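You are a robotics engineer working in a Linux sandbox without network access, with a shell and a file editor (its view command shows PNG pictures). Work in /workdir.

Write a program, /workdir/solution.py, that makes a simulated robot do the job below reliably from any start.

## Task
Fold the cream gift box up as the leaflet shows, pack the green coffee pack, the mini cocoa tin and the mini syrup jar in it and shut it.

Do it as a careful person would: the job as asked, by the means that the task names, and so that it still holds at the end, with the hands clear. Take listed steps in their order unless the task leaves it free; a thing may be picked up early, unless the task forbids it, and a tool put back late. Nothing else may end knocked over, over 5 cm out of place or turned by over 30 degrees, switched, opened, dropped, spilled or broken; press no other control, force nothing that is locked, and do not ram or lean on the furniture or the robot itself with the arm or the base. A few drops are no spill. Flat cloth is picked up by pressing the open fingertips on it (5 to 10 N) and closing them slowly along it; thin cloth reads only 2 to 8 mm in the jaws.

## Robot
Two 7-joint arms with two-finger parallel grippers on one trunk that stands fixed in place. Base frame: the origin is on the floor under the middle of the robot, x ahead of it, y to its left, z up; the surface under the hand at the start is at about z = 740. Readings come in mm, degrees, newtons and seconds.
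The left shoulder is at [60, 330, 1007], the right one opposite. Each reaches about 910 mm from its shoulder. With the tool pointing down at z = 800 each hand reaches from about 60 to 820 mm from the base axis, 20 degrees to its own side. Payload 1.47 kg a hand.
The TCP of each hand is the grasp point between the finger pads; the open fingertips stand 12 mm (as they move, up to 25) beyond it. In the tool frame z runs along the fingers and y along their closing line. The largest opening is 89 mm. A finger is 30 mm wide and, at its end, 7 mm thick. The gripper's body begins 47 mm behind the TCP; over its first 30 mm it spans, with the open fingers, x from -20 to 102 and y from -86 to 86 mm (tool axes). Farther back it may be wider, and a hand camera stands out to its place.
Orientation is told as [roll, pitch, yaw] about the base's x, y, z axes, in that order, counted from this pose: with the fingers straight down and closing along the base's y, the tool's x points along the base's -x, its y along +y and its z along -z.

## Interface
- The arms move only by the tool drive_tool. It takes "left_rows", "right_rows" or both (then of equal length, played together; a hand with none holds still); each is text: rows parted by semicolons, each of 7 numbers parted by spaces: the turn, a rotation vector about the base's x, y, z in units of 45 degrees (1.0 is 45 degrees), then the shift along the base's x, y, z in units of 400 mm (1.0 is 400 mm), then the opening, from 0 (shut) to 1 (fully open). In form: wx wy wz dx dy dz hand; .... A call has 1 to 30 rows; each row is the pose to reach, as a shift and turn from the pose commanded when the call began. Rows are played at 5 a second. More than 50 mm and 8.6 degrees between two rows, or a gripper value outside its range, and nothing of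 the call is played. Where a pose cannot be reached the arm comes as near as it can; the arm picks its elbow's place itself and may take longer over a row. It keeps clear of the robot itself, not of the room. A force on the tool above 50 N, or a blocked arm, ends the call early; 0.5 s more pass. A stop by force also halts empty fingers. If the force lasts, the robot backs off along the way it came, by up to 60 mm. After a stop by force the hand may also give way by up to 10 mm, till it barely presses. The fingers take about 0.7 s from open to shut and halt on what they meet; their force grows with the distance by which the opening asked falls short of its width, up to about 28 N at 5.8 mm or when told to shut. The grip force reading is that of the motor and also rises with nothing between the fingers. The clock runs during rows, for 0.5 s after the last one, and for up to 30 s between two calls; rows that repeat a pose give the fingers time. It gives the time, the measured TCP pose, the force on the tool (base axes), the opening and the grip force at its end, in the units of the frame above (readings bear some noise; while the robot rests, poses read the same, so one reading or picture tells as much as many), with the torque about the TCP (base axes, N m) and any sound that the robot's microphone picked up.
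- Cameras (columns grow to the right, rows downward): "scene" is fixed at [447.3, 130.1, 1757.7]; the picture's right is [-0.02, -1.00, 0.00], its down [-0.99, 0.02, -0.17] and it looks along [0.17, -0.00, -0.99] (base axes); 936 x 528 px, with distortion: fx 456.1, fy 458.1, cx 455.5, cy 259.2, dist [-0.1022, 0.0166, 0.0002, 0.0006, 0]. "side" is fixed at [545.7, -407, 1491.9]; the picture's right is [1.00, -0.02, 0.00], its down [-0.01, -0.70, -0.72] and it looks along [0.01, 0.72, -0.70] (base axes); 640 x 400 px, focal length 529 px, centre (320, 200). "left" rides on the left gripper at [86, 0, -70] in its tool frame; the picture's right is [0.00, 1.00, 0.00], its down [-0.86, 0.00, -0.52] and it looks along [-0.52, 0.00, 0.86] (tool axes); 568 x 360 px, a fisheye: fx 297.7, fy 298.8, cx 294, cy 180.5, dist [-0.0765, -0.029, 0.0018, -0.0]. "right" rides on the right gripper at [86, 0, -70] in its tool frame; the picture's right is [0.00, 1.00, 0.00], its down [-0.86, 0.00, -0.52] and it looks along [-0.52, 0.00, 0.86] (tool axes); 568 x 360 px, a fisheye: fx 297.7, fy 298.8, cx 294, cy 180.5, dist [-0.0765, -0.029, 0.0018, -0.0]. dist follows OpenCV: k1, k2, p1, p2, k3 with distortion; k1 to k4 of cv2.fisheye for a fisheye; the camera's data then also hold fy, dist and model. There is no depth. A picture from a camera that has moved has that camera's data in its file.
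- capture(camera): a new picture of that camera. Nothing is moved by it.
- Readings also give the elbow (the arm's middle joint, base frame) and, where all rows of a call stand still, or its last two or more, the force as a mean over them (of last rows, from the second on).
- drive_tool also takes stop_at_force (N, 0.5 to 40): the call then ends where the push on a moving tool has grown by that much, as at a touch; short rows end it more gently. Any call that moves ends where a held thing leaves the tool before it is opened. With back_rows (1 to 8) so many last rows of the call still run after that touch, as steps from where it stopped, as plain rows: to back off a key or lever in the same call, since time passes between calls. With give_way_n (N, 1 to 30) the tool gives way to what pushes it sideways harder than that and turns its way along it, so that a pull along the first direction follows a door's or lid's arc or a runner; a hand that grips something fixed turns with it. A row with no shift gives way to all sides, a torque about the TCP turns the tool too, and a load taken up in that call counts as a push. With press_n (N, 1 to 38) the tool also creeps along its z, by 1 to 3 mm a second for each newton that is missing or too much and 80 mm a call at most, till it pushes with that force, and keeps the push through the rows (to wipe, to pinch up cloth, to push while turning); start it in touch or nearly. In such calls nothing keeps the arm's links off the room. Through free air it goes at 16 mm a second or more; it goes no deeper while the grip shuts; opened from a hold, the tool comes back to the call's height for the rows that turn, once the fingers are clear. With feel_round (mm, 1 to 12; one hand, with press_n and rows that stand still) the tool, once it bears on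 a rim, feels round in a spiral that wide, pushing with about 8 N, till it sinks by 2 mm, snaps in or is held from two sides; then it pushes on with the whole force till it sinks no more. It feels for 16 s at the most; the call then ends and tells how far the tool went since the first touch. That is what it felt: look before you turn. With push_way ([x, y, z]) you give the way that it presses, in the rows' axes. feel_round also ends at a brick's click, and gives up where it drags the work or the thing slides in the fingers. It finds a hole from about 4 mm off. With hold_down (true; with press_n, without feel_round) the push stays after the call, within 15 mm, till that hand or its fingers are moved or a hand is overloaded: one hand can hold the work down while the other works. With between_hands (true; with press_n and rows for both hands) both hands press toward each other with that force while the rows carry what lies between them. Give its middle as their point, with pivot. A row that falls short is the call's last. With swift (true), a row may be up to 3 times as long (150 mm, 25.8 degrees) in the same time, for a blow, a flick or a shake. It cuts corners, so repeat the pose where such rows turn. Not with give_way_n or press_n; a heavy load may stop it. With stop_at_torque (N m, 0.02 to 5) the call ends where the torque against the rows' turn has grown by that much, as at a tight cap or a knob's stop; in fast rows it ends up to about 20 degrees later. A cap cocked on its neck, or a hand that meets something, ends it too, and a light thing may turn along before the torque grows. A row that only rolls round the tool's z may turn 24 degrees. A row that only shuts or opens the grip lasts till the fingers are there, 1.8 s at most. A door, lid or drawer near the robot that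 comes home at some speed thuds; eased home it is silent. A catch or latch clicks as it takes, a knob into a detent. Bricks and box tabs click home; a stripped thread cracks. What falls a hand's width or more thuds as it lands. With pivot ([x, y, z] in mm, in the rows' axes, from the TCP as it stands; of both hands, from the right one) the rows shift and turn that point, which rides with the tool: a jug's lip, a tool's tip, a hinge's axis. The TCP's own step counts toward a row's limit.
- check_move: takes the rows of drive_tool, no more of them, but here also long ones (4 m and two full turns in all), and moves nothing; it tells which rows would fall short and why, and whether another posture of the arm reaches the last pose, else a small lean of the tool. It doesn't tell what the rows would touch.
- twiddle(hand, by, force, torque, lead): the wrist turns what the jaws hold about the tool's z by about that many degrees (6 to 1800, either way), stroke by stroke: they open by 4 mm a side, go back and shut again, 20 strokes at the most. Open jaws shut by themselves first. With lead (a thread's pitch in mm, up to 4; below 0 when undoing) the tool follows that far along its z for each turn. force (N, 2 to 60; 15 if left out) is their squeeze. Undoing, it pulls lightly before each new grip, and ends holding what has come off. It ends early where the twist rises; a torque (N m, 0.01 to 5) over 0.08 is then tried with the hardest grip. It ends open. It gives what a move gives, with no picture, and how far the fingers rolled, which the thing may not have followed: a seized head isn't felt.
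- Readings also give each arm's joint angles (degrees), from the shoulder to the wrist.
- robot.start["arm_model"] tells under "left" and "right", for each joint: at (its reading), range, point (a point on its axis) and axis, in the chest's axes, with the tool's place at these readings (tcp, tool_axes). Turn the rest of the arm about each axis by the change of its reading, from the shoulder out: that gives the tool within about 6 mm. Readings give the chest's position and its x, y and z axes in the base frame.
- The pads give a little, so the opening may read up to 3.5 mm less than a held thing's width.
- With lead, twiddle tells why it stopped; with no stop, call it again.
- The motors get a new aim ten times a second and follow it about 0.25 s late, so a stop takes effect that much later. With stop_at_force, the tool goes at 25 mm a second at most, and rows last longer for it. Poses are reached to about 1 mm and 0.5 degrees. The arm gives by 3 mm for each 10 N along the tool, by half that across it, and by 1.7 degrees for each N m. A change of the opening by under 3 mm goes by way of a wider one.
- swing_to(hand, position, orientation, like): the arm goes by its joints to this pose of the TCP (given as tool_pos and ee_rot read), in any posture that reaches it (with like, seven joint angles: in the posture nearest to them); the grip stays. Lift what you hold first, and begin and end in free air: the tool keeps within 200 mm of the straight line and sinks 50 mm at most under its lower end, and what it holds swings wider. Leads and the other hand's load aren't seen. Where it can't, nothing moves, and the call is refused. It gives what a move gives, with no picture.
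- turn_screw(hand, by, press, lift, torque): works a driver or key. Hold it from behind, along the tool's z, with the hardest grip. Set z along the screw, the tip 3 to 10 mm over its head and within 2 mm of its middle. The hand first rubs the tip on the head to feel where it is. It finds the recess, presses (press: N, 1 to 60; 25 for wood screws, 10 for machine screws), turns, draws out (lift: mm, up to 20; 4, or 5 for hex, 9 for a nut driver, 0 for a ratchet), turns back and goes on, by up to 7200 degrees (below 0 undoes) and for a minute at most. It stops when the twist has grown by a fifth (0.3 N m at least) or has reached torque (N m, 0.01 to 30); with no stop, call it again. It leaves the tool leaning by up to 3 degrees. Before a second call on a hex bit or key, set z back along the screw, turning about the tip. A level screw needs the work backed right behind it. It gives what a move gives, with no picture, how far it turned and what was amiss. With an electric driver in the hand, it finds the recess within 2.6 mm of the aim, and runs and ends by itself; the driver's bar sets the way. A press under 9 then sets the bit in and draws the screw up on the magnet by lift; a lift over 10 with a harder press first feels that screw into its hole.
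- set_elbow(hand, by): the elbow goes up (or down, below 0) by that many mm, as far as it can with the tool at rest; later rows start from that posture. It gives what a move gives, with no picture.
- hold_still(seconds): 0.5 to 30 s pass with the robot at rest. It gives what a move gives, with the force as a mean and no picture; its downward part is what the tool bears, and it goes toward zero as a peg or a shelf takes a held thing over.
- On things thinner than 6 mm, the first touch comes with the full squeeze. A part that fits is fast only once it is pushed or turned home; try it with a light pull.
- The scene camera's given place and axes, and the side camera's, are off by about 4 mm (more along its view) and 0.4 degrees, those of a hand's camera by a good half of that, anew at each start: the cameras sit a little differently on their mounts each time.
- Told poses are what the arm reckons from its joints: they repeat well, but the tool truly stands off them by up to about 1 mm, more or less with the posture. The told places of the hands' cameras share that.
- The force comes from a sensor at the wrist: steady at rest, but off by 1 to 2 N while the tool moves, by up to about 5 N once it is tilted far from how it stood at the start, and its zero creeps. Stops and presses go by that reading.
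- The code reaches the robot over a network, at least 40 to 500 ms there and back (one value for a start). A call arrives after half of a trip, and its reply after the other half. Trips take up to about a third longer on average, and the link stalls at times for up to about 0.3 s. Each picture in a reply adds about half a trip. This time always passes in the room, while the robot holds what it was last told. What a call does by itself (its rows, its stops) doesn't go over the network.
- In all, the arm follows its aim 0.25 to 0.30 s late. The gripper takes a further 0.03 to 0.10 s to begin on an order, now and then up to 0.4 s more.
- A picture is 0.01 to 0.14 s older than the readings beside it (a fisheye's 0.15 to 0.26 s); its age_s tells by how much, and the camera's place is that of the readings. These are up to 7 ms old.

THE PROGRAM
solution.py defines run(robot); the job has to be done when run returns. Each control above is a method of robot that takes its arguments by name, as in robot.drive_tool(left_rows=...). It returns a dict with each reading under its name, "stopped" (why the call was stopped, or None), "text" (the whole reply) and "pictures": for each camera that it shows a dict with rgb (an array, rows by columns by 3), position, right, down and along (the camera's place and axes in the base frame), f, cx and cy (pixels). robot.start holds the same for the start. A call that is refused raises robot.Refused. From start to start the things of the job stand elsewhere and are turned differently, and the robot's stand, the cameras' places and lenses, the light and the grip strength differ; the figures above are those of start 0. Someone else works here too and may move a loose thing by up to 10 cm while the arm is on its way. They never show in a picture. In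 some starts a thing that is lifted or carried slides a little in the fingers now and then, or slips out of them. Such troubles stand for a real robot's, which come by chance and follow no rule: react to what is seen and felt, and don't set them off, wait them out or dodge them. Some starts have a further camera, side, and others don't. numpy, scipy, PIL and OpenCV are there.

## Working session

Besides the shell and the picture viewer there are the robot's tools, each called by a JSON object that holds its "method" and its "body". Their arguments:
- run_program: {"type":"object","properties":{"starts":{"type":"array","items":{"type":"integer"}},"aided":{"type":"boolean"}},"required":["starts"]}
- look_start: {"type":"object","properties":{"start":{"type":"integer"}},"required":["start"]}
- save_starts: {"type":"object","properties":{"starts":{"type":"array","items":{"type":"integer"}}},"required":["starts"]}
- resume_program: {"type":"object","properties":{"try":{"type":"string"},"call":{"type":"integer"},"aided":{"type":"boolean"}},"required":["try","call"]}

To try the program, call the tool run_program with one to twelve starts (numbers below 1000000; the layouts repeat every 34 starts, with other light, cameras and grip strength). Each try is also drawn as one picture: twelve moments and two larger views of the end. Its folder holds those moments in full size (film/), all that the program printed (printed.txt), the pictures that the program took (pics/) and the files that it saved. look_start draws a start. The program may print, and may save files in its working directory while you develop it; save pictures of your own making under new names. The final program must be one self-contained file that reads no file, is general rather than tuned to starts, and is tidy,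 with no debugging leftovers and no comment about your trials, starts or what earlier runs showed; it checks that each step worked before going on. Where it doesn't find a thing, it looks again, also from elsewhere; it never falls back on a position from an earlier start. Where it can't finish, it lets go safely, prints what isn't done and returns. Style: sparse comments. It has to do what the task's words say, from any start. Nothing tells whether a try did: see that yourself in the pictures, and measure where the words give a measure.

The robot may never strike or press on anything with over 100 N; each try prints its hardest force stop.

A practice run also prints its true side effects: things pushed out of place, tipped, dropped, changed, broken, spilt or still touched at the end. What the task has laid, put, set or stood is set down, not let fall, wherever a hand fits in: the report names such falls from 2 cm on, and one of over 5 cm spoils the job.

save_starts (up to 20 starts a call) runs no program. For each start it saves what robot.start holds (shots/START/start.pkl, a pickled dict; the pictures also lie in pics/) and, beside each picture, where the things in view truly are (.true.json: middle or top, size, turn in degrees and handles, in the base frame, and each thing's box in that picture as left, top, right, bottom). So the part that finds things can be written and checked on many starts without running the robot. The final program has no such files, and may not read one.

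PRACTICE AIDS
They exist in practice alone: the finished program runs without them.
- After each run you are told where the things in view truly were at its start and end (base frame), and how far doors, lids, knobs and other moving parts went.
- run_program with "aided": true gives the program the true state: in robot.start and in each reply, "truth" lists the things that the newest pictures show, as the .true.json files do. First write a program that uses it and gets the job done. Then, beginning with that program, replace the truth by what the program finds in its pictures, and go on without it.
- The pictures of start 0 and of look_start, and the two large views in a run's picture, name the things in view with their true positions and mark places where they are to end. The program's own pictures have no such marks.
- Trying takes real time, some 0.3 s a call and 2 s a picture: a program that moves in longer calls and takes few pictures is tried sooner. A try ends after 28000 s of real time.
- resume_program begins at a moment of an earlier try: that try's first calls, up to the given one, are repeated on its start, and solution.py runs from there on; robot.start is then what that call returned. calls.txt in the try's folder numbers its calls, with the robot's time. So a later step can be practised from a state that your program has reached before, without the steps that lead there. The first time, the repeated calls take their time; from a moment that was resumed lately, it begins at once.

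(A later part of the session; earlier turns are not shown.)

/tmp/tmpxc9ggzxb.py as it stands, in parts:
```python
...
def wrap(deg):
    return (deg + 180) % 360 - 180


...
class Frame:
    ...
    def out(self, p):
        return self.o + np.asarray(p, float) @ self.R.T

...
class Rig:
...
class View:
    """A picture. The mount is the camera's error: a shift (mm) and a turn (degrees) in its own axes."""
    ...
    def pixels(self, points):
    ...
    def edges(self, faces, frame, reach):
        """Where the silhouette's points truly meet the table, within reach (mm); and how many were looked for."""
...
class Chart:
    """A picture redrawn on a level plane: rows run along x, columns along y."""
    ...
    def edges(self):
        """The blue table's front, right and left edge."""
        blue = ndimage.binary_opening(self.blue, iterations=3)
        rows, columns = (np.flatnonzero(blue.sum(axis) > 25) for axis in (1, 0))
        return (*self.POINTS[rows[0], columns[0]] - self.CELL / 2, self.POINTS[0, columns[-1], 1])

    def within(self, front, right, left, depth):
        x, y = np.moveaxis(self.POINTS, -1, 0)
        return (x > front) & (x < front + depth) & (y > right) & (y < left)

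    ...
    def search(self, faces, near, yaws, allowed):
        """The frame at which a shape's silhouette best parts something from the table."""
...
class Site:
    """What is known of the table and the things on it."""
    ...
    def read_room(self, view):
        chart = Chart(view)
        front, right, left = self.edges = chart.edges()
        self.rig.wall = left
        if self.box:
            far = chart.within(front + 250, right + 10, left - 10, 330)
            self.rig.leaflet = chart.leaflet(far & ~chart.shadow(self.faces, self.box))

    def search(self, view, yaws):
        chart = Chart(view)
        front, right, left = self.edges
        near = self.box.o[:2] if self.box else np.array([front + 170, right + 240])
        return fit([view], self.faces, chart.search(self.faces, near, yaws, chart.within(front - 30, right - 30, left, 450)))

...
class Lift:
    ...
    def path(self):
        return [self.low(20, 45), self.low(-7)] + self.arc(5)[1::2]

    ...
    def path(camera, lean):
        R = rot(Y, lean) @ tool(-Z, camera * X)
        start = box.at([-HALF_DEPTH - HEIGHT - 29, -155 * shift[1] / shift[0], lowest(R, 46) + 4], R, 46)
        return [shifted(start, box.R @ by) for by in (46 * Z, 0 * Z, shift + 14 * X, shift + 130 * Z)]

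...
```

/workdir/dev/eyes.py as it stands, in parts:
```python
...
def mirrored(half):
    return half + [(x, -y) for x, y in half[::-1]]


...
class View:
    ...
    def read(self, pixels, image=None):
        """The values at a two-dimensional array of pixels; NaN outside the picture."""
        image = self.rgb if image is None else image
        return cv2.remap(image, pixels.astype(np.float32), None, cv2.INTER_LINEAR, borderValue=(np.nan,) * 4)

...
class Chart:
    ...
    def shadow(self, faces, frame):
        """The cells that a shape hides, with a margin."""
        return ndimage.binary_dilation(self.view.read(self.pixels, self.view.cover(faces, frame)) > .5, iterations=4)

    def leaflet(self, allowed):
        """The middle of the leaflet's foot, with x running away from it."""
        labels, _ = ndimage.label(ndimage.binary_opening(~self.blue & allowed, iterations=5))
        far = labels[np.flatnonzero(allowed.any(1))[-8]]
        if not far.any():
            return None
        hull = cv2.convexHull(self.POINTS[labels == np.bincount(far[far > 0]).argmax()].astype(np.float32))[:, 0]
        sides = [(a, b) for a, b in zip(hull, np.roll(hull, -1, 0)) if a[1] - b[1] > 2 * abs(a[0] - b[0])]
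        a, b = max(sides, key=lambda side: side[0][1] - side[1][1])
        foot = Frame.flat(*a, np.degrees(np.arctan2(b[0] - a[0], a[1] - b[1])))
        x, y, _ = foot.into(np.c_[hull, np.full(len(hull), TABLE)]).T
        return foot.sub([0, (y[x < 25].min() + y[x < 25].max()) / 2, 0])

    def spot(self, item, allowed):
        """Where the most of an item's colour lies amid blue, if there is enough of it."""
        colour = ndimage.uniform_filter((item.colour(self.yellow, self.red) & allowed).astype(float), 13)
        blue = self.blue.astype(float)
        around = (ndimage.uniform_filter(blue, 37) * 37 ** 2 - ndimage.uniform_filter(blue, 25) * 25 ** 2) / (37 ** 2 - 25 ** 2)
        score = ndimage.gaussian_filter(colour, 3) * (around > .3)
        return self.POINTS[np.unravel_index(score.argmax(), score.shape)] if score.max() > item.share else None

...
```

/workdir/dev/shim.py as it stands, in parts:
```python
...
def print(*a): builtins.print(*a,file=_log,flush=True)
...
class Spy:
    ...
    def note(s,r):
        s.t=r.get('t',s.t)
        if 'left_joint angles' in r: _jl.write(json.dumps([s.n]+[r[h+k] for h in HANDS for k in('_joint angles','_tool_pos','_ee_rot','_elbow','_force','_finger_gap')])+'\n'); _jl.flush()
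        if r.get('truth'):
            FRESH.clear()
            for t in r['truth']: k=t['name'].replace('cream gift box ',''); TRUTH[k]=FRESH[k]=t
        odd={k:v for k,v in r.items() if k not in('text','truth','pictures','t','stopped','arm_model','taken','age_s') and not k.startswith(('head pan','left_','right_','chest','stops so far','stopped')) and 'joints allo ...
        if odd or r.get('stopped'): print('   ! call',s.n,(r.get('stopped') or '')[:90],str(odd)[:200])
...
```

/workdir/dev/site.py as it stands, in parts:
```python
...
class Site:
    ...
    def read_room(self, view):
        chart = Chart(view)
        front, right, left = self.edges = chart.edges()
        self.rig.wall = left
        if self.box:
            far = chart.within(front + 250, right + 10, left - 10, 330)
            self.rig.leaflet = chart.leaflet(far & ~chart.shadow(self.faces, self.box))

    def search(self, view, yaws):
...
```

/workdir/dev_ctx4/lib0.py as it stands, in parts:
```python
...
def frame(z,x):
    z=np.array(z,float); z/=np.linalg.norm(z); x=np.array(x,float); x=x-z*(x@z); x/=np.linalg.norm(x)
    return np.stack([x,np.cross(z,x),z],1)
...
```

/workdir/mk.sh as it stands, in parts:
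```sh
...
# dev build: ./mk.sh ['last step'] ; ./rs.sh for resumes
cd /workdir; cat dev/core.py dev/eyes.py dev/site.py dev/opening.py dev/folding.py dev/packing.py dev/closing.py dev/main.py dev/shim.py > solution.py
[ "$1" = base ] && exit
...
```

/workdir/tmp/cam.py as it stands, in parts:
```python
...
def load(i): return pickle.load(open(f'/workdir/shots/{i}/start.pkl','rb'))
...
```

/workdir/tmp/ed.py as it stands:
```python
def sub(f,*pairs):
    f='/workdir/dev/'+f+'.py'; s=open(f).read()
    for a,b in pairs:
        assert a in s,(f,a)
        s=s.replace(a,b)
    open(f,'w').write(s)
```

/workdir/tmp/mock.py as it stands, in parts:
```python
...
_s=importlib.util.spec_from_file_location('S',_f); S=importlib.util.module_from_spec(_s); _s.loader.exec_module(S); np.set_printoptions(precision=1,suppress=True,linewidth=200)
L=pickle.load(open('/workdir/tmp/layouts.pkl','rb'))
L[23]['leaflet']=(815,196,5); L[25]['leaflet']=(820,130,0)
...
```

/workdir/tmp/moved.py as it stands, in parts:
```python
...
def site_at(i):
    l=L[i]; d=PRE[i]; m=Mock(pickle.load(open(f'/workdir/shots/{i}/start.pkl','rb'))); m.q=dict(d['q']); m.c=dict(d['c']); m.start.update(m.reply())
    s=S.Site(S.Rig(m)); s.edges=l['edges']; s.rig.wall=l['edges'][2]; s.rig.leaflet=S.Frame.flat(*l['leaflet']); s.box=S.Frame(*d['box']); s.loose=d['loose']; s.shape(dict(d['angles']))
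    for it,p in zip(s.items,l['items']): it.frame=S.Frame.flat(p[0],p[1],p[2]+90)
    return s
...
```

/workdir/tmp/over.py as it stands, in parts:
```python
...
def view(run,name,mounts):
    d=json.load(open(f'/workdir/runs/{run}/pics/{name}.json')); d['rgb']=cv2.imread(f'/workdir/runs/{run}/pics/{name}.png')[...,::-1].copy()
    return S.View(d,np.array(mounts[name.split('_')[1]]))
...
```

View /workdir/tmp/a.png

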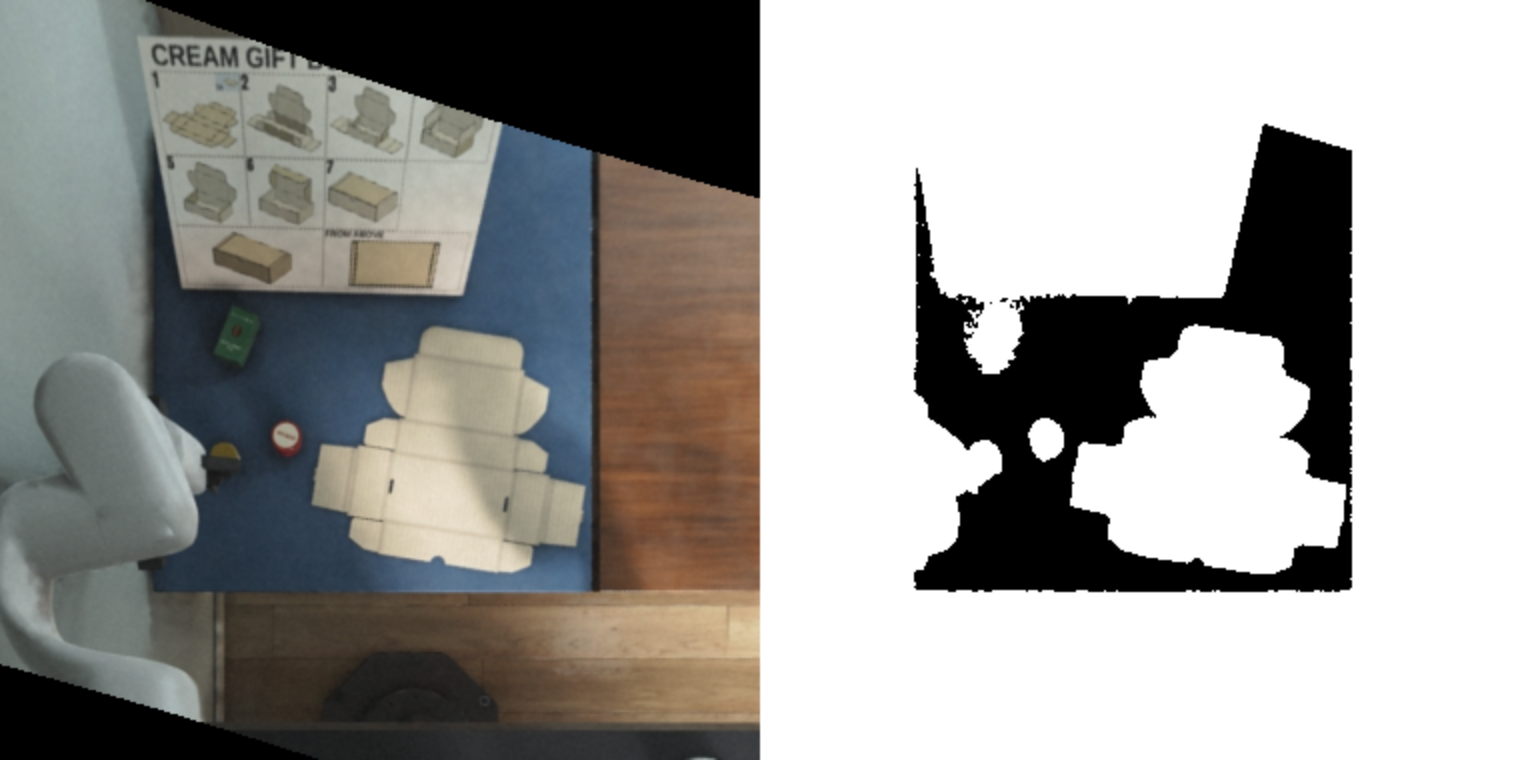

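```bash
cd /workdir; cat > tmp/leaf.py <<'E'
import sys; sys.path.insert(0,'/workdir/tmp')
from over import *
L=pickle.load(open('/workdir/tmp/layouts.pkl','rb'))
SHEET=[(np.array([(0,-212,0),(0,212,0),(65,212,120),(65,-212,120)],float),True)]
ims=[]
import os,time
ids=sorted(int(k) for k in os.listdir('/workdir/shots'))
print(ids)
for i in ids:
    st=pickle.load(open(f'/workdir/shots/{i}/start.pkl','rb'))
    v=S.View(st['pictures']['scene'],np.zeros(6)); c=S.Chart(v); front,right,left=c.edges()
    t=time.time()
    f=c.search(SHEET,np.array([front+440,(left+right)/2]),range(-30,31,2),c.within(front+300,right+150,left-150,300))
    old=np.array(L[i%34]['leaflet'],float)
    print(i,f.o[:2],'%.0f'%f.yaw,'old',old,'front+%.0f left-%.0f'%(f.o[0]-front,left-f.o[1]),'%.1fs'%(time.time()-t), '***' if np.abs(np.r_[f.o[:2],f.yaw]-old).max()>8 else '')
    im=np.clip(v.rgb*1.2,0,255).astype(np.uint8)[...,::-1].copy()
    P=np.concatenate([np.linspace(a,b,5)[:-1] for a,b in zip(SHEET[0][0],np.roll(SHEET[0][0],-1,0))])
    cv2.polylines(im,[v.pixels(f.out(P)).astype(np.int32)],True,(0,0,255),1)
    cc=v.pixels(f.o).astype(int); im=np.pad(im,((200,200),(200,200),(0,0)))[cc[1]+200-90:cc[1]+200+50,cc[0]+200-130:cc[0]+200+130].copy()
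    cv2.putText(im,str(i),(3,135),0,.5,(0,255,255),1); ims.append(im)
while len(ims)%6: ims.append(ims[0]*0)
cv2.imwrite('/workdir/tmp/a.png',np.vstack([np.hstack(ims[k:k+6]) for k in range(0,len(ims),6)]))
E
python3 tmp/leaf.py
```

```text
[0, 1, 2, 3, 4, 5, 6, 7, 8, 9, 10, 11, 12, 13, 14, 15, 16, 17, 18, 19, 20, 21, 22, 23, 24, 25, 26, 27, 28, 29, 30, 31, 32, 33]
0 [849. 150.] 8 old [838.2 144.3   8.3] front+472 left-345 0.2s ***
1 [870. 231.] -12 old [862.6 233.2 -12.1] front+442 left-300 0.2s 
2 [891. 132.] 2 old [880.1 133.2   2.3] front+460 left-351 0.2s ***
3 [885. 195.] -10 old [884.2 193.6  -8.9] front+470 left-354 0.2s 
4 [762. 192.] 4 old [755.6 196.2   4.5] front+440 left-390 0.2s 
5 [741. 246.] -2 old [735.7 243.5  -2.8] front+466 left-237 0.2s 
6 [636. 183.] -6 old [632.2 176.4  -7.1] front+416 left-366 0.2s 
7 [897. 207.] -2 old [885.6 201.1  -2. ] front+466 left-336 0.2s ***
8 [816. 141.] 10 old [820.  136.9   9.9] front+452 left-405 0.2s 
9 [900. 261.] 8 old [889.6 249.5   9.9] front+436 left-279 0.2s ***
10 [798. 123.] 8 old [792.4 121.7   8.3] front+428 left-417 0.2s 
11 [729. 123.] 4 old [728.7 119.7   3.6] front+412 left-372 0.2s 
12 [825. 267.] -8 old [825.1 267.9  -8.8] front+454 left-264 0.2s 
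13 [846.  72.] 6 old [841.2  78.3   6.3] front+424 left-408 0.2s 
14 [837. 201.] 0 old [834.1 197.2   0. ] front+466 left-390 0.2s 
15 [870. 105.] 0 old [866.6 110.3   0. ] front+448 left-384 0.2s 
16 [846. 252.] 2 old [841.1 253.7   2.1] front+472 left-327 0.2s 
17 [879. 198.] -10 old [872.  188.4  -8.9] front+454 left-294 0.2s ***
18 [750. 111.] 2 old [737.3 110.    4. ] front+476 left-372 0.2s ***
19 [852. 327.] -4 old [845.8 329.3  -5.2] front+430 left-252 0.2s 
20 [825. 282.] -4 old [817.6 285.1  -4. ] front+452 left-357 0.2s 
21 [885. 213.] 6 old [889.5 209.6   6.3] front+472 left-321 0.2s 
22 [750. 219.] -6 old [746.9 222.8  -7.1] front+482 left-264 0.2s 
23 [822. 249.] -2 old [761.8 195.8  18.7] front+452 left-246 0.2s ***
24 [759. 123.] 2 old [752.2 120.7   3. ] front+440 left-369 0.2s 
25 [831.  93.] -10 old [ 620.1 -118.7    0. ] front+460 left-390 0.2s ***
26 [852. 108.] -10 old [844.1 129.4 -10.3] front+476 left-369 0.2s ***
27 [819. 306.] -8 old [816.1 309.4  -7.3] front+452 left-219 0.2s 
28 [945. 204.] 10 old [940.  198.5  10.4] front+472 left-336 0.2s 
29 [891. 372.] -8 old [889.7 364.7  -8.9] front+476 left-225 0.2s 
30 [783. 294.] 2 old [771.7 294.1   1.2] front+464 left-300 0.2s ***
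31 [651. 150.] -10 old [655.1 148.7  -9.3] front+440 left-387 0.2s 
32 [843. 111.] 6 old [834.4 107.9   5.9] front+422 left-435 0.2s ***
33 [786. 111.] 2 old [782.6 106.9   3. ] front+416 left-435 0.2s 
```

View /workdir/tmp/a.png

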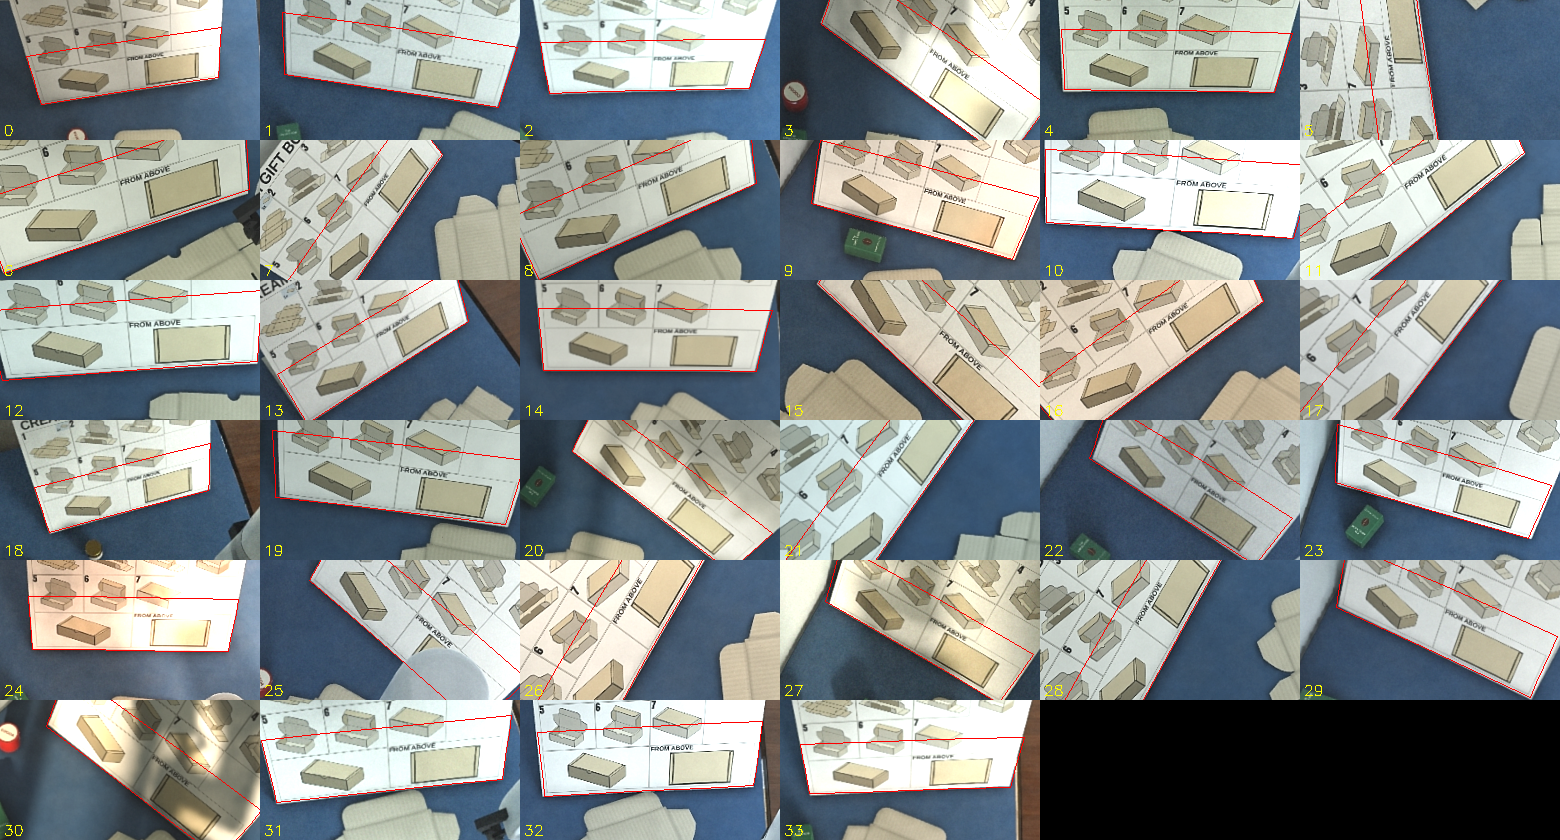

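```bash
cd /workdir; python3 - <<'E'
import sys,re; sys.path.insert(0,'tmp')
from ed import sub
s=open('dev/eyes.py').read()
a=s.index('    def leaflet(self, allowed):'); b=s.index('    def spot(self, item, allowed):')
s=s[:a]+'''    def leaflet(self, front, right, left):
        """The middle of the leaflet's foot, with x running away from it."""
        sheet = [(np.array(mirrored([(0, 212), (65, 212)])) @ [[1, 0, 1.85], [0, 1, 0]], True)]
        allowed = self.within(front + 300, right + 150, left - 150, 300)
        return self.search(sheet, np.array([front + 440, (left + right) / 2]), range(-30, 31, 2), allowed).sub([-4, 0, 0])

'''+s[b:]
open('dev/eyes.py','w').write(s)
sub('site',('''        front, right, left = self.edges = chart.edges()
        self.rig.wall = left
        if self.box:
            far = chart.within(front + 250, right + 10, left - 10, 330)
            self.rig.leaflet = chart.leaflet(far & ~chart.shadow(self.faces, self.box))
''','''        self.edges = chart.edges()
        self.rig.wall, self.rig.leaflet = self.edges[2], chart.leaflet(*self.edges)
'''))
E
grep -n "leaflet" dev/*.py | grep -v shim
cat > tmp/leaf2.py <<'E'
import sys; sys.path.insert(0,'/workdir/tmp')
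from over import *
L=pickle.load(open('/workdir/tmp/layouts.pkl','rb'))
for i in range(34):
    st=pickle.load(open(f'/workdir/shots/{i}/start.pkl','rb'))
    c=S.Chart(S.View(st['pictures']['scene'],np.zeros(6))); f=c.leaflet(*c.edges()); L[i]['leaflet']=(f.o[0],f.o[1],f.yaw)
pickle.dump(L,open('/workdir/tmp/layouts.pkl','wb'))
import os
for r in sorted(os.listdir('/workdir/runs')):
    if int(r[:3])<56: continue
    ns=sorted(n.split('/')[-1][:-4] for n in glob.glob(f'/workdir/runs/{r}/pics/*scene.png'))[:2]
    if not ns or not ns[0].startswith('000'): continue
    i=int(r.split('start')[1])%34; out=[]
    for n in ns:
        c=S.Chart(view(r,n,{'scene':np.zeros(6)})); f=c.leaflet(*c.edges()); out.append(np.r_[f.o[:2],f.yaw]-L[i]['leaflet'])
    print(r,i,*out)
E
cp tmp/layouts.pkl tmp/layouts_old.pkl; sed -i "/^L\[23\]\['leaflet'\]/d" tmp/mock.py; python3 tmp/leaf2.py
```

```text
dev/core.py:213:        self.wall, self.leaflet, self.solids, self.others = np.inf, None, [], None
dev/core.py:352:    def from_leaflet(self, points):
dev/core.py:353:        x, y, z = np.moveaxis(self.leaflet.into(points), -1, 0)
dev/core.py:365:        if self.leaflet:
dev/core.py:366:            gaps.append(self.from_leaflet(c) - r)
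dev/eyes.py:199:    def leaflet(self, front, right, left):
dev/eyes.py:200:        """The middle of the leaflet's foot, with x running away from it."""
dev/site.py:29:        self.rig.wall, self.rig.leaflet = self.edges[2], chart.leaflet(*self.edges)
dev/site.py:38:        """Finds the table, the leaflet and the blank, and learns the cameras' errors from the blank's outline."""
dev/site.py:161:        """How far points at the table's height are from the wall, the robot, the leaflet and the items."""
dev/site.py:163:        gaps += [self.rig.from_leaflet(points)] if self.rig.leaflet else []
056_start44 10 [-6. -6.  0.] [-6. -6.  0.]
064_start12 12 [0. 0. 0.] [0. 0. 0.]
064_start13 13 [0. 0. 0.] [0. 0. 0.]
064_start22 22 [0. 0. 0.] [0. 0. 0.]
064_start6 6 [0. 0. 0.] [0. 0. 0.]
065_start102 0 [-6. -9.  0.] [-6. -9.  0.]
065_start107 5 [0. 3. 0.] [0. 3. 0.]
065_start109 7 [-9.  6.  0.] [-9.  3.  0.]
065_start113 11 [-6. -9.  0.] [-6. -9.  0.]
065_start122 20 [ 6. -6.  0.] [ 6. -9.  0.]
065_start123 21 [9. 3. 0.] [9. 3. 0.]
065_start133 31 [-126.1  -85.    14. ] [ 3. -3.  0.]
065_start134 32 [-12.  -3.   0.] [-12.  -3.   0.]
068_start105 3 [ 6. -9.  0.] [ 6. -9.  0.]
068_start116 14 [ 9. -6.  0.] [ 9. -6.  0.]
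068_start117 15 [9. 9. 0.] [9. 9. 0.]
068_start118 16 [3. 0. 0.] [3. 0. 0.]
068_start119 17 [ 6. -6.  0.] [ 6. -6.  0.]
068_start125 23 [-3. -6.  0.] [-3. -6.  0.]
068_start128 26 [-6.  15.1 -2. ] [-6.  15.1 -2. ]
068_start131 29 [  0. -18.   0.] [ -3. -27.   0.]
```

```bash
cd /workdir; ls runs/065_start133/pics | grep scene.png | head -3;  ls runs/068_start131/pics | grep scene.png | head -3; python3 - <<'E'
import cv2,glob,numpy as np
a=[cv2.imread(sorted(glob.glob(f'/workdir/runs/{r}/pics/*scene.png'))[k]) for r,k in (('065_start133',0),('068_start131',1))]
cv2.imwrite('/workdir/tmp/a.png',np.hstack(a))
E
```

```text
000_scene.png
005_scene.png
020_scene.png
000_scene.png
005_scene.png
022_scene.png
```

View /workdir/tmp/a.png

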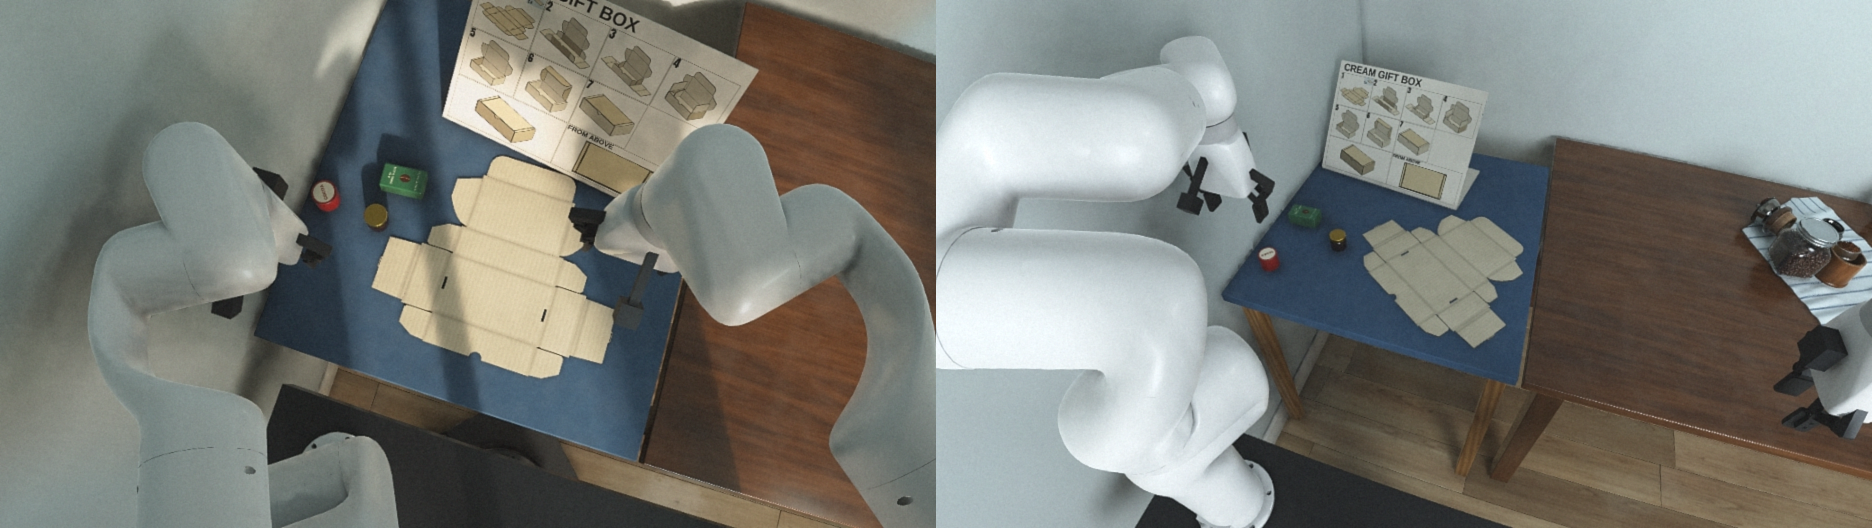

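```bash
cd /workdir; python3 - <<'E'
import sys,re; sys.path.insert(0,'tmp')
from ed import sub
sub('site',('''        self.rig.wall, self.rig.leaflet = self.edges[2], chart.leaflet(*self.edges)
''','''        self.rig.wall = self.edges[2]
        if self.box:
            self.rig.leaflet = chart.leaflet(*self.edges)
'''))
E
sed -n 100,160p dev/eyes.py
```

```text
    def contour(self, faces, frame):
        """The points of the trusted faces that lie on the silhouette, their pixels and the outward normals there."""
        points, ways = (np.concatenate(k) for k in zip(*[ring(face, 6) for face, sure in faces if sure]))
        at = self.pixels(frame.out(points))
        way = self.pixels(frame.out(points + ways)) - at
        normal = way[:, ::-1] * [1, -1] / (np.linalg.norm(way, axis=1, keepdims=True) + 1e-9)
        covered = self.read(at[:, None] + normal[:, None] * np.array([-3, -1.2, 1.2, 3])[:, None], self.cover(faces, frame))
        behind, ahead = covered[:, :2].mean(1), covered[:, 2:].mean(1)
        keep = np.abs(behind - ahead) > .85
        return points[keep], at[keep], (normal * np.sign(behind - ahead)[:, None])[keep]

    def edges(self, faces, frame, reach):
        """Where the silhouette's points truly meet the table, within reach (mm); and how many were looked for."""
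        points, at, normal = self.contour(faces, frame)
        if not len(points):
            return points, at, normal, 0
        n = int(reach * self.data['f'] / np.linalg.norm(self.told.o - frame.o)) + 2
        steps = np.arange(-n - 4, n + 5)
        rgb = self.read(at[:, None] + normal[:, None] * steps[:, None])
        yellow = ndimage.uniform_filter1d(np.nan_to_num(yellowness(rgb), nan=9), 3)
        inside, outside = yellow[:, 1:-7], yellow[:, 7:-1]
        table = np.percentile(outside.min(1), 25)
        fall = np.where((outside < table + .25) & (inside < 3), np.minimum(inside - outside, .5), 0)
        linear = np.nan_to_num(rgb[..., :2].mean(-1) - np.exp(table) * rgb[..., 2])
        slope = np.maximum(linear[:, 3:-5] - linear[:, 5:-3], 0) * (fall > .22)
        best = np.argmax(fall * (1 + slope / (slope.max(1, keepdims=True) + 1)) - .1 * np.abs(steps[4:-4]) / n, 1)
        weight = slope ** 2 * (np.abs(np.arange(2 * n + 1) - best[:, None]) <= 2)
        found = weight.sum(1) > 0
        shift = weight @ steps[4:-4] / (weight.sum(1) + 1e-9)
        return points[found], (at + normal * shift[:, None])[found], normal[found], len(points)


def met(views, faces, frame):
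    """How many points of the silhouette lie on edges that only the trusted faces account for, and how many it has."""
    hits, total = 0, 1
    for view in views:
        points, at, normal, count = view.edges(faces, frame, 3)
        total += count
        if len(points):
            pixels, others = view.pixels(frame.out(points)), view.cover([face for face in faces if not face[1]], frame)
            own = view.read((pixels - 2 * normal)[None], others)[0] < .5
            hits += (own & (np.abs(((pixels - at) * normal).sum(1)) < 1.5)).sum()
    return hits, total


def fit(views, faces, frame, reach=12., calibrate=False):
    """Lays a shape's silhouette on the pictures. Gives its frame and the share of the silhouette that was met."""
    mounts = list({id(view.mount): view.mount for view in views}.values()) if calibrate else []
    doubt = np.tile([3, 3, 3, .3, .3, .3], len(mounts))
    for far in (reach, reach / 2, 3, 2):
        seen = [view.edges(faces, frame, far) for view in views]

        def misses(x):
            for mount, value in zip(mounts, x[3:].reshape(-1, 6)):
                mount[:] = value
            pose = Frame.flat(*x[:3])
            return np.concatenate([((view.pixels(pose.out(points)) - at) * normal).sum(1)
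                                   for view, (points, at, normal, _) in zip(views, seen)])

        def cost(x):
            e = misses(x) / (.5 + far / 6)
```

{"method": "save_starts", "body": {"starts": [300,301,302,303,304,305,306,307,308,309,310,311,312,313,314,315,316,317,318,319]}}

```text
shots/300: start.pkl, pics/000_scene.true.json, pics/000_right.true.json, pics/000_left.true.json, pics/000_side.true.json
shots/301: start.pkl, pics/000_scene.true.json, pics/000_right.true.json, pics/000_left.true.json, pics/000_side.true.json
shots/302: start.pkl, pics/000_scene.true.json, pics/000_right.true.json, pics/000_left.true.json, pics/000_side.true.json
shots/303: start.pkl, pics/000_scene.true.json, pics/000_right.true.json, pics/000_left.true.json, pics/000_side.true.json
shots/304: start.pkl, pics/000_scene.true.json, pics/000_right.true.json, pics/000_left.true.json, pics/000_side.true.json
shots/305: start.pkl, pics/000_scene.true.json, pics/000_right.true.json, pics/000_left.true.json, pics/000_side.true.json
shots/306: start.pkl, pics/000_scene.true.json, pics/000_right.true.json, pics/000_left.true.json, pics/000_side.true.json
shots/307: start.pkl, pics/000_scene.true.json, pics/000_right.true.json, pics/000_left.true.json, pics/000_side.true.json
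shots/308: start.pkl, pics/000_scene.true.json, pics/000_right.true.json, pics/000_left.true.json, pics/000_side.true.json
shots/309: start.pkl, pics/000_scene.true.json, pics/000_right.true.json, pics/000_left.true.json, pics/000_side.true.json
shots/310: start.pkl, pics/000_scene.true.json, pics/000_right.true.json, pics/000_left.true.json, pics/000_side.true.json
shots/311: start.pkl, pics/000_scene.true.json, pics/000_right.true.json, pics/000_left.true.json, pics/000_side.true.json
shots/312: start.pkl, pics/000_scene.true.json, pics/000_right.true.json, pics/000_left.true.json, pics/000_side.true.json
shots/313: start.pkl, pics/000_scene.true.json, pics/000_right.true.json, pics/000_left.true.json, pics/000_side.true.json
shots/314: start.pkl, pics/000_scene.true.json, pics/000_right.true.json, pics/000_left.true.json, pics/000_side.true.json
shots/315: start.pkl, pics/000_scene.true.json, pics/000_right.true.json, pics/000_left.true.json, pics/000_side.true.json
shots/316: start.pkl, pics/000_scene.true.json, pics/000_right.true.json, pics/000_left.true.json, pics/000_side.true.json
shots/317: start.pkl, pics/000_scene.true.json, pics/000_right.true.json, pics/000_left.true.json, pics/000_side.true.json
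shots/318: start.pkl, pics/000_scene.true.json, pics/000_right.true.json, pics/000_left.true.json, pics/000_side.true.json
shots/319: start.pkl, pics/000_scene.true.json, pics/000_right.true.json, pics/000_left.true.json, pics/000_side.true.json
```

{"method": "save_starts", "body": {"starts": [320,321,322,323,324,325,326,327,328,329,330,331,332,333,334,335,336,337,338,339]}}

```text
shots/320: start.pkl, pics/000_scene.true.json, pics/000_right.true.json, pics/000_left.true.json, pics/000_side.true.json
shots/321: start.pkl, pics/000_scene.true.json, pics/000_right.true.json, pics/000_left.true.json, pics/000_side.true.json
shots/322: start.pkl, pics/000_scene.true.json, pics/000_right.true.json, pics/000_left.true.json, pics/000_side.true.json
shots/323: start.pkl, pics/000_scene.true.json, pics/000_right.true.json, pics/000_left.true.json, pics/000_side.true.json
shots/324: start.pkl, pics/000_scene.true.json, pics/000_right.true.json, pics/000_left.true.json, pics/000_side.true.json
shots/325: start.pkl, pics/000_scene.true.json, pics/000_right.true.json, pics/000_left.true.json, pics/000_side.true.json
shots/326: start.pkl, pics/000_scene.true.json, pics/000_right.true.json, pics/000_left.true.json, pics/000_side.true.json
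shots/327: start.pkl, pics/000_scene.true.json, pics/000_right.true.json, pics/000_left.true.json, pics/000_side.true.json
shots/328: start.pkl, pics/000_scene.true.json, pics/000_right.true.json, pics/000_left.true.json, pics/000_side.true.json
shots/329: start.pkl, pics/000_scene.true.json, pics/000_right.true.json, pics/000_left.true.json, pics/000_side.true.json
shots/330: start.pkl, pics/000_scene.true.json, pics/000_right.true.json, pics/000_left.true.json, pics/000_side.true.json
shots/331: start.pkl, pics/000_scene.true.json, pics/000_right.true.json, pics/000_left.true.json, pics/000_side.true.json
shots/332: start.pkl, pics/000_scene.true.json, pics/000_right.true.json, pics/000_left.true.json, pics/000_side.true.json
shots/333: start.pkl, pics/000_scene.true.json, pics/000_right.true.json, pics/000_left.true.json, pics/000_side.true.json
shots/334: start.pkl, pics/000_scene.true.json, pics/000_right.true.json, pics/000_left.true.json, pics/000_side.true.json
shots/335: start.pkl, pics/000_scene.true.json, pics/000_right.true.json, pics/000_left.true.json, pics/000_side.true.json
shots/336: start.pkl, pics/000_scene.true.json, pics/000_right.true.json, pics/000_left.true.json, pics/000_side.true.json
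shots/337: start.pkl, pics/000_scene.true.json, pics/000_right.true.json, pics/000_left.true.json, pics/000_side.true.json
shots/338: start.pkl, pics/000_scene.true.json, pics/000_right.true.json, pics/000_left.true.json, pics/000_side.true.json
shots/339: start.pkl, pics/000_scene.true.json, pics/000_right.true.json, pics/000_left.true.json, pics/000_side.true.json
```

{"method": "save_starts", "body": {"starts": [340,341,342,343,344,345,346,347,348,349,350,351,352,353,354,355,356,357,358,359]}}

```text
shots/340: start.pkl, pics/000_scene.true.json, pics/000_right.true.json, pics/000_left.true.json, pics/000_side.true.json
shots/341: start.pkl, pics/000_scene.true.json, pics/000_right.true.json, pics/000_left.true.json, pics/000_side.true.json
shots/342: start.pkl, pics/000_scene.true.json, pics/000_right.true.json, pics/000_left.true.json, pics/000_side.true.json
shots/343: start.pkl, pics/000_scene.true.json, pics/000_right.true.json, pics/000_left.true.json, pics/000_side.true.json
shots/344: start.pkl, pics/000_scene.true.json, pics/000_right.true.json, pics/000_left.true.json, pics/000_side.true.json
shots/345: start.pkl, pics/000_scene.true.json, pics/000_right.true.json, pics/000_left.true.json, pics/000_side.true.json
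shots/346: start.pkl, pics/000_scene.true.json, pics/000_right.true.json, pics/000_left.true.json, pics/000_side.true.json
shots/347: start.pkl, pics/000_scene.true.json, pics/000_right.true.json, pics/000_left.true.json, pics/000_side.true.json
shots/348: start.pkl, pics/000_scene.true.json, pics/000_right.true.json, pics/000_left.true.json, pics/000_side.true.json
shots/349: start.pkl, pics/000_scene.true.json, pics/000_right.true.json, pics/000_left.true.json, pics/000_side.true.json
shots/350: start.pkl, pics/000_scene.true.json, pics/000_right.true.json, pics/000_left.true.json, pics/000_side.true.json
shots/351: start.pkl, pics/000_scene.true.json, pics/000_right.true.json, pics/000_left.true.json, pics/000_side.true.json
shots/352: start.pkl, pics/000_scene.true.json, pics/000_right.true.json, pics/000_left.true.json, pics/000_side.true.json
shots/353: start.pkl, pics/000_scene.true.json, pics/000_right.true.json, pics/000_left.true.json, pics/000_side.true.json
shots/354: start.pkl, pics/000_scene.true.json, pics/000_right.true.json, pics/000_left.true.json, pics/000_side.true.json
shots/355: start.pkl, pics/000_scene.true.json, pics/000_right.true.json, pics/000_left.true.json, pics/000_side.true.json
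shots/356: start.pkl, pics/000_scene.true.json, pics/000_right.true.json, pics/000_left.true.json, pics/000_side.true.json
shots/357: start.pkl, pics/000_scene.true.json, pics/000_right.true.json, pics/000_left.true.json, pics/000_side.true.json
shots/358: start.pkl, pics/000_scene.true.json, pics/000_right.true.json, pics/000_left.true.json, pics/000_side.true.json
shots/359: start.pkl, pics/000_scene.true.json, pics/000_right.true.json, pics/000_left.true.json, pics/000_side.true.json
```

```bash
cd /workdir; cat > tmp/pcheck.py <<'E'
import sys; sys.path.insert(0,'/workdir/tmp')
from over import *
L=pickle.load(open('/workdir/tmp/layouts.pkl','rb'))
class R:
    Refused=Exception
def truth(i):
    for k in (i,i%34):
        T={}
        for c in('scene','side','left','right'):
            try: d=json.load(open(f'/workdir/shots/{k}/pics/000_{c}.true.json'))
            except FileNotFoundError: continue
            for t in (d if isinstance(d,list) else d.get('things',d)): T[t['name']]=t
        return T
ims=[]
for i in map(int,sys.argv[1:]):
    st=pickle.load(open(f'/workdir/shots/{i}/start.pkl','rb')); r=R(); r.start=st; s=S.Site(S.Rig(r)); T=truth(i); l=L[i%34]
    v=S.View(st['pictures']['scene'],s.mounts['scene']); s.read_room(v); s.box,share=s.search(v,range(0,360,5)); s.read_room(v)
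    t=T['cream gift box']; e=np.r_[s.box.o[:2]-t['centre'][:2],S.wrap(s.box.yaw-t['yaw']-90)]
    out='%d/%d cam%s f%.0f box%s %.2f edge%s leaf%s'%(i,i%34,v.told.o.round(),v.data['f'],e.round(),share,(np.array(s.edges)-l['edges']).round(),(np.r_[s.rig.leaflet.o[:2],s.rig.leaflet.yaw]-l['leaflet']).round())
    for it in s.items:
        tt=[x for k,x in T.items() if it.name in k]
        if s.spot(it,v): out+=' %s'%(int(np.linalg.norm(it.frame.o[:2]-tt[0]['centre'][:2])) if tt else '?')
        else: out+=' -'
    print(out.replace('. ',' ').replace('.]',']').replace('  ',' '))
    im=cv2.resize(st['pictures']['scene']['rgb'][...,::-1],(312,176),interpolation=cv2.INTER_AREA); cv2.putText(im,str(i),(3,170),0,.5,(0,255,255),1); ims.append(im)
while len(ims)%6: ims.append(ims[0]*0)
cv2.imwrite('/workdir/tmp/a.png',np.vstack([np.hstack(ims[k:k+6]) for k in range(0,len(ims),6)]))
E
python3 tmp/pcheck.py $(seq 300 359)
```

```text
300/28 cam[ 503 328 1721] f584 box[6 1 0] 0.90 edge[6 4 4] leaf[0 3 0] 4 1 10
301/29 cam[ 370 272 1736] f584 box[ 1 5 -1] 0.88 edge[1 5 5] leaf[ 3 -3 0] 7 7 13
302/30 cam[ 326 214 1766] f574 box[-10 -4  0] 0.82 edge[-6 4 -8] leaf[-12 -9  0] 12 15 12
303/31 cam[ 348 235 1727] f559 box[ 1 -6 1] 0.95 edge[ 2 -4 -1] leaf[ 9 -9 2] 5 5 5
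304/32 cam[ 229 256 1744] f526 box[ 0 -3 -0] 0.83 edge[ 2 1 -8] leaf[-6 -6 0] 3 5 3
305/33 cam[ 257 231 1738] f583 box[-3 -8 -0] 0.96 edge[ -3 -7 -10] leaf[ 0 -18  2] 8 9 9
306/0 cam[ 232 -25 2048] f666 box[ 5 0 -0] 0.67 edge[ 1 -1 -1] leaf[ 3 -6 0] 8 8 8
307/1 cam[ 353 371 1690] f638 box[-8 1 0] 0.95 edge[-10 -4  5] leaf[-9 3 0] 7 6 6
308/2 cam[ 360 302 1680] f654 box[ 0 -7 -0] 0.96 edge[-5 -3 -3] leaf[-6 -3 0] 6 6 7
309/3 cam[ 246 414 2129] f650 box[ 7 -11 -0] 0.79 edge[ 5 -14 -11] leaf[ 12 -18  0] 11 11 9
310/4 cam[ 537 230 1758] f458 box[ 8 -5 0] 0.96 edge[ 8 2 -1] leaf[6 0 0] 8 7 5
311/5 cam[ 312 369 1806] f581 box[-7 7 0] 0.79 edge[-7 7 10] leaf[-9 12 0] 10 11 11
312/6 cam[ 646 325 1691] f614 box[3 0 0] 0.83 edge[ 7 -2 -5] leaf[ 0 -9 0] 3 3 3
313/7 cam[ 474 329 1779] f456 box[-4 2 1] 0.90 edge[-7 10 1] leaf[-18  3  0] 9 5 7
314/8 cam[ 683 188 1736] f532 box[-3 -5 -0] 0.98 edge[-5 -3 -6] leaf[ 3 -12  0] 5 5 4
315/9 cam[ 426 -30 1680] f626 box[ 2 -2 -0] 0.86 edge[ 9 -5 -8] leaf[ 0 -9 0] 4 5 5
316/10 cam[ 368 122 1761] f609 box[ 0 -5 -1] 0.79 edge[ 6 -9 -6] leaf[ -3 -12  0] 5 6 5
317/11 cam[ 577  96 1751] f492 box[-2 -2 -0] 0.62 edge[ 4 4 -8] leaf[-3 -9 0] 4 4 4
318/12 cam[ 199 264 1719] f666 box[-0 -8 -0] 0.91 edge[ -5 -12 -3] leaf[ 6 -3 -2] 8 8 8
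319/13 cam[ 430 161 1739] f539 box[ 8 4 -0] 0.77 edge[8 4 7] leaf[9 9 0] 9 10 9
320/14 cam[ 228 170 1702] f652 box[-0 7 0] 0.84 edge[-6 5 11] leaf[0 3 0] 7 7 7
321/15 cam[ 456 225 1740] f504 box[-0 -4 0] 0.99 edge[ 0 -1 -4] leaf[ 0 -6 2] 4 3 3
322/16 cam[ 290 121 1726] f571 box[ 8 1 -0] 0.80 edge[ 5 -2 4] leaf[12 3 0] 11 9 9
323/17 cam[ 487 259 1739] f548 box[3 6 0] 0.75 edge[7 0 6] leaf[ 6 -3 0] 7 8 9
324/18 cam[ 249  83 1753] f524 box[2 5 1] 0.66 edge[ 6 11 2] leaf[-6 15 0] 6 5 7
325/19 cam[ 422 158 1710] f646 box[ 4 -0 1] 0.95 edge[ 4 -1 2] leaf[3 9 0] 3 2 3
326/20 cam[ 440 363 1724] f459 box[0 4 0] 0.91 edge[-0 6 -0] leaf[-6 3 0] 5 2 3
327/21 cam[ 427 312 1681] f568 box[-4 9 0] 0.84 edge[-1 15 6] leaf[ 3 12 0] 7 6 8
328/22 cam[ 189 182 1690] f512 box[ 4 -6 -0] 0.77 edge[ 2 -8 -5] leaf[9 3 0] 9 8 10
329/23 cam[ 247 247 1682] f610 box[-3 -0 0] 0.81 edge[-6 -1 -1] leaf[-3 -6 0] 2 3 2
330/24 cam[ 237 230 1738] f519 box[-10 -1  1] 0.69 edge[-7 -2 -2] leaf[-12  0  0] 12 11 11
331/25 cam[ 76  62 2025] f666 box[-1 -2 0] 0.76 edge[-2 -1 -1] leaf[0 0 0] 3 4 2
332/26 cam[ 188 284 2024] f666 box[6 7 0] 0.74 edge[ 3 18 3] leaf[-3 24 -2] 8 8 8
333/27 cam[ 353 402 1725] f666 box[-0 -4 0] 0.94 edge[-1 -4 2] leaf[3 6 2] 3 4 4
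334/28 cam[ 451 -33 1706] f550 box[ 7 7 -0] 0.81 edge[ 9 10 4] leaf[3 3 0] 10 9 11
335/29 cam[ 294 198 1705] f613 box[-6 -1 -0] 0.87 edge[-8 2 -4] leaf[-6 -6 0] 6 - 5
336/30 cam[ 334 284 1771] f619 box[-5 -3 -0] 0.76 edge[-3 -2 -2] leaf[-3 -6 -2] 4 3 5
337/31 cam[ 275 214 1716] f554 box[-1 1 0] 0.92 edge[ 2 5 -1] leaf[3 0 0] 1 1 1
338/32 cam[ 235 115 1739] f617 box[-2 2 -0] 0.72 edge[-4 1 1] leaf[-9 -3 0] 4 5 3
339/33 cam[ 355 357 1754] f586 box[ 5 6 -1] 0.85 edge[6 5 2] leaf[ 6 -3 2] 5 5 4
340/0 cam[ 367 222 1739] f527 box[-13 -0  0] 0.96 edge[-14  5 -1] leaf[-18 -6  0] 12 12 11
341/1 cam[ 486 398 1735] f581 box[ -4 -10  0] 0.99 edge[ -4 -13 -7] leaf[-6 -6 0] 10 10 8
342/2 cam[ 388 183 1693] f580 box[ 0 -5 -0] 0.96 edge[-2 -0 -3] leaf[-6 -3 0] 6 5 5
343/3 cam[ 261 193 1788] f654 box[ 2 3 -1] 0.77 edge[-1 1 4] leaf[ 9 -6 0] 5 4 7
344/4 cam[ 331 232 1746] f586 box[ 5 9 -0] 0.90 edge[ 5 11 8] leaf[ 0 12 0] 9 9 -
345/5 cam[ 312 247 1834] f666 box[8 3 0] 0.72 edge[5 4 4] leaf[6 6 0] 8 8 8
346/6 cam[ 255 310 1715] f590 box[-8 -7 0] 0.70 edge[ -8 -14 -5] leaf[ -9 -15  0] 11 11 9
347/7 cam[ 465 204 1784] f501 box[ 9 -4 0] 0.87 edge[ 8 -5 -5] leaf[ 3 -9 0] 12 10 10
348/8 cam[ 244 166 1674] f623 box[ 8 6 -0] 0.86 edge[4 6 6] leaf[18 -3 0] 10 9 12
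349/9 cam[ 495 350 1708] f507 box[-1 5 0] 0.83 edge[6 1 7] leaf[-3 3 0] 7 7 7
350/10 cam[ 319 238 1760] f588 box[-4 2 -1] 0.85 edge[ 0 0 -3] leaf[-6 -3 0] - 2 1
351/11 cam[ 317 347 1702] f520 box[ 1 0 -0] 0.65 edge[ 7 1 -5] leaf[-0 -3 -2] 4 3 4
352/12 cam[ 410 264 1773] f666 box[ 2 10 -1] 0.92 edge[ 1 6 12] leaf[ 9 12 -2] 7 8 9
353/13 cam[ 283 196 1698] f614 box[ 5 3 -0] 0.76 edge[2 7 1] leaf[3 9 0] 5 5 5
354/14 cam[ 283  60 1698] f666 box[-2 -7 0] 0.79 edge[ -3 -13 -7] leaf[ 0 -15  0] 7 7 6
355/15 cam[ 450 306 1732] f581 box[3 6 0] 0.96 edge[3 5 8] leaf[3 3 2] 8 7 8
356/16 cam[ 334 308 1756] f580 box[-5 6 -0] 0.77 edge[-7 4 13] leaf[-3 9 0] 7 9 9
357/17 cam[ 321  91 1696] f499 box[-0 -2 1] 0.56 edge[ 1 -3 -6] leaf[ 0 -9 0] 2 2 1
358/18 cam[ 157  48 1720] f559 box[-3 -1 0] 0.80 edge[-3 -1 -7] leaf[-12  3  0] 3 3 2
359/19 cam[ 407 109 1701] f664 box[2 8 0] 0.82 edge[1 8 8] leaf[ 0 12 0] 9 9 8
```

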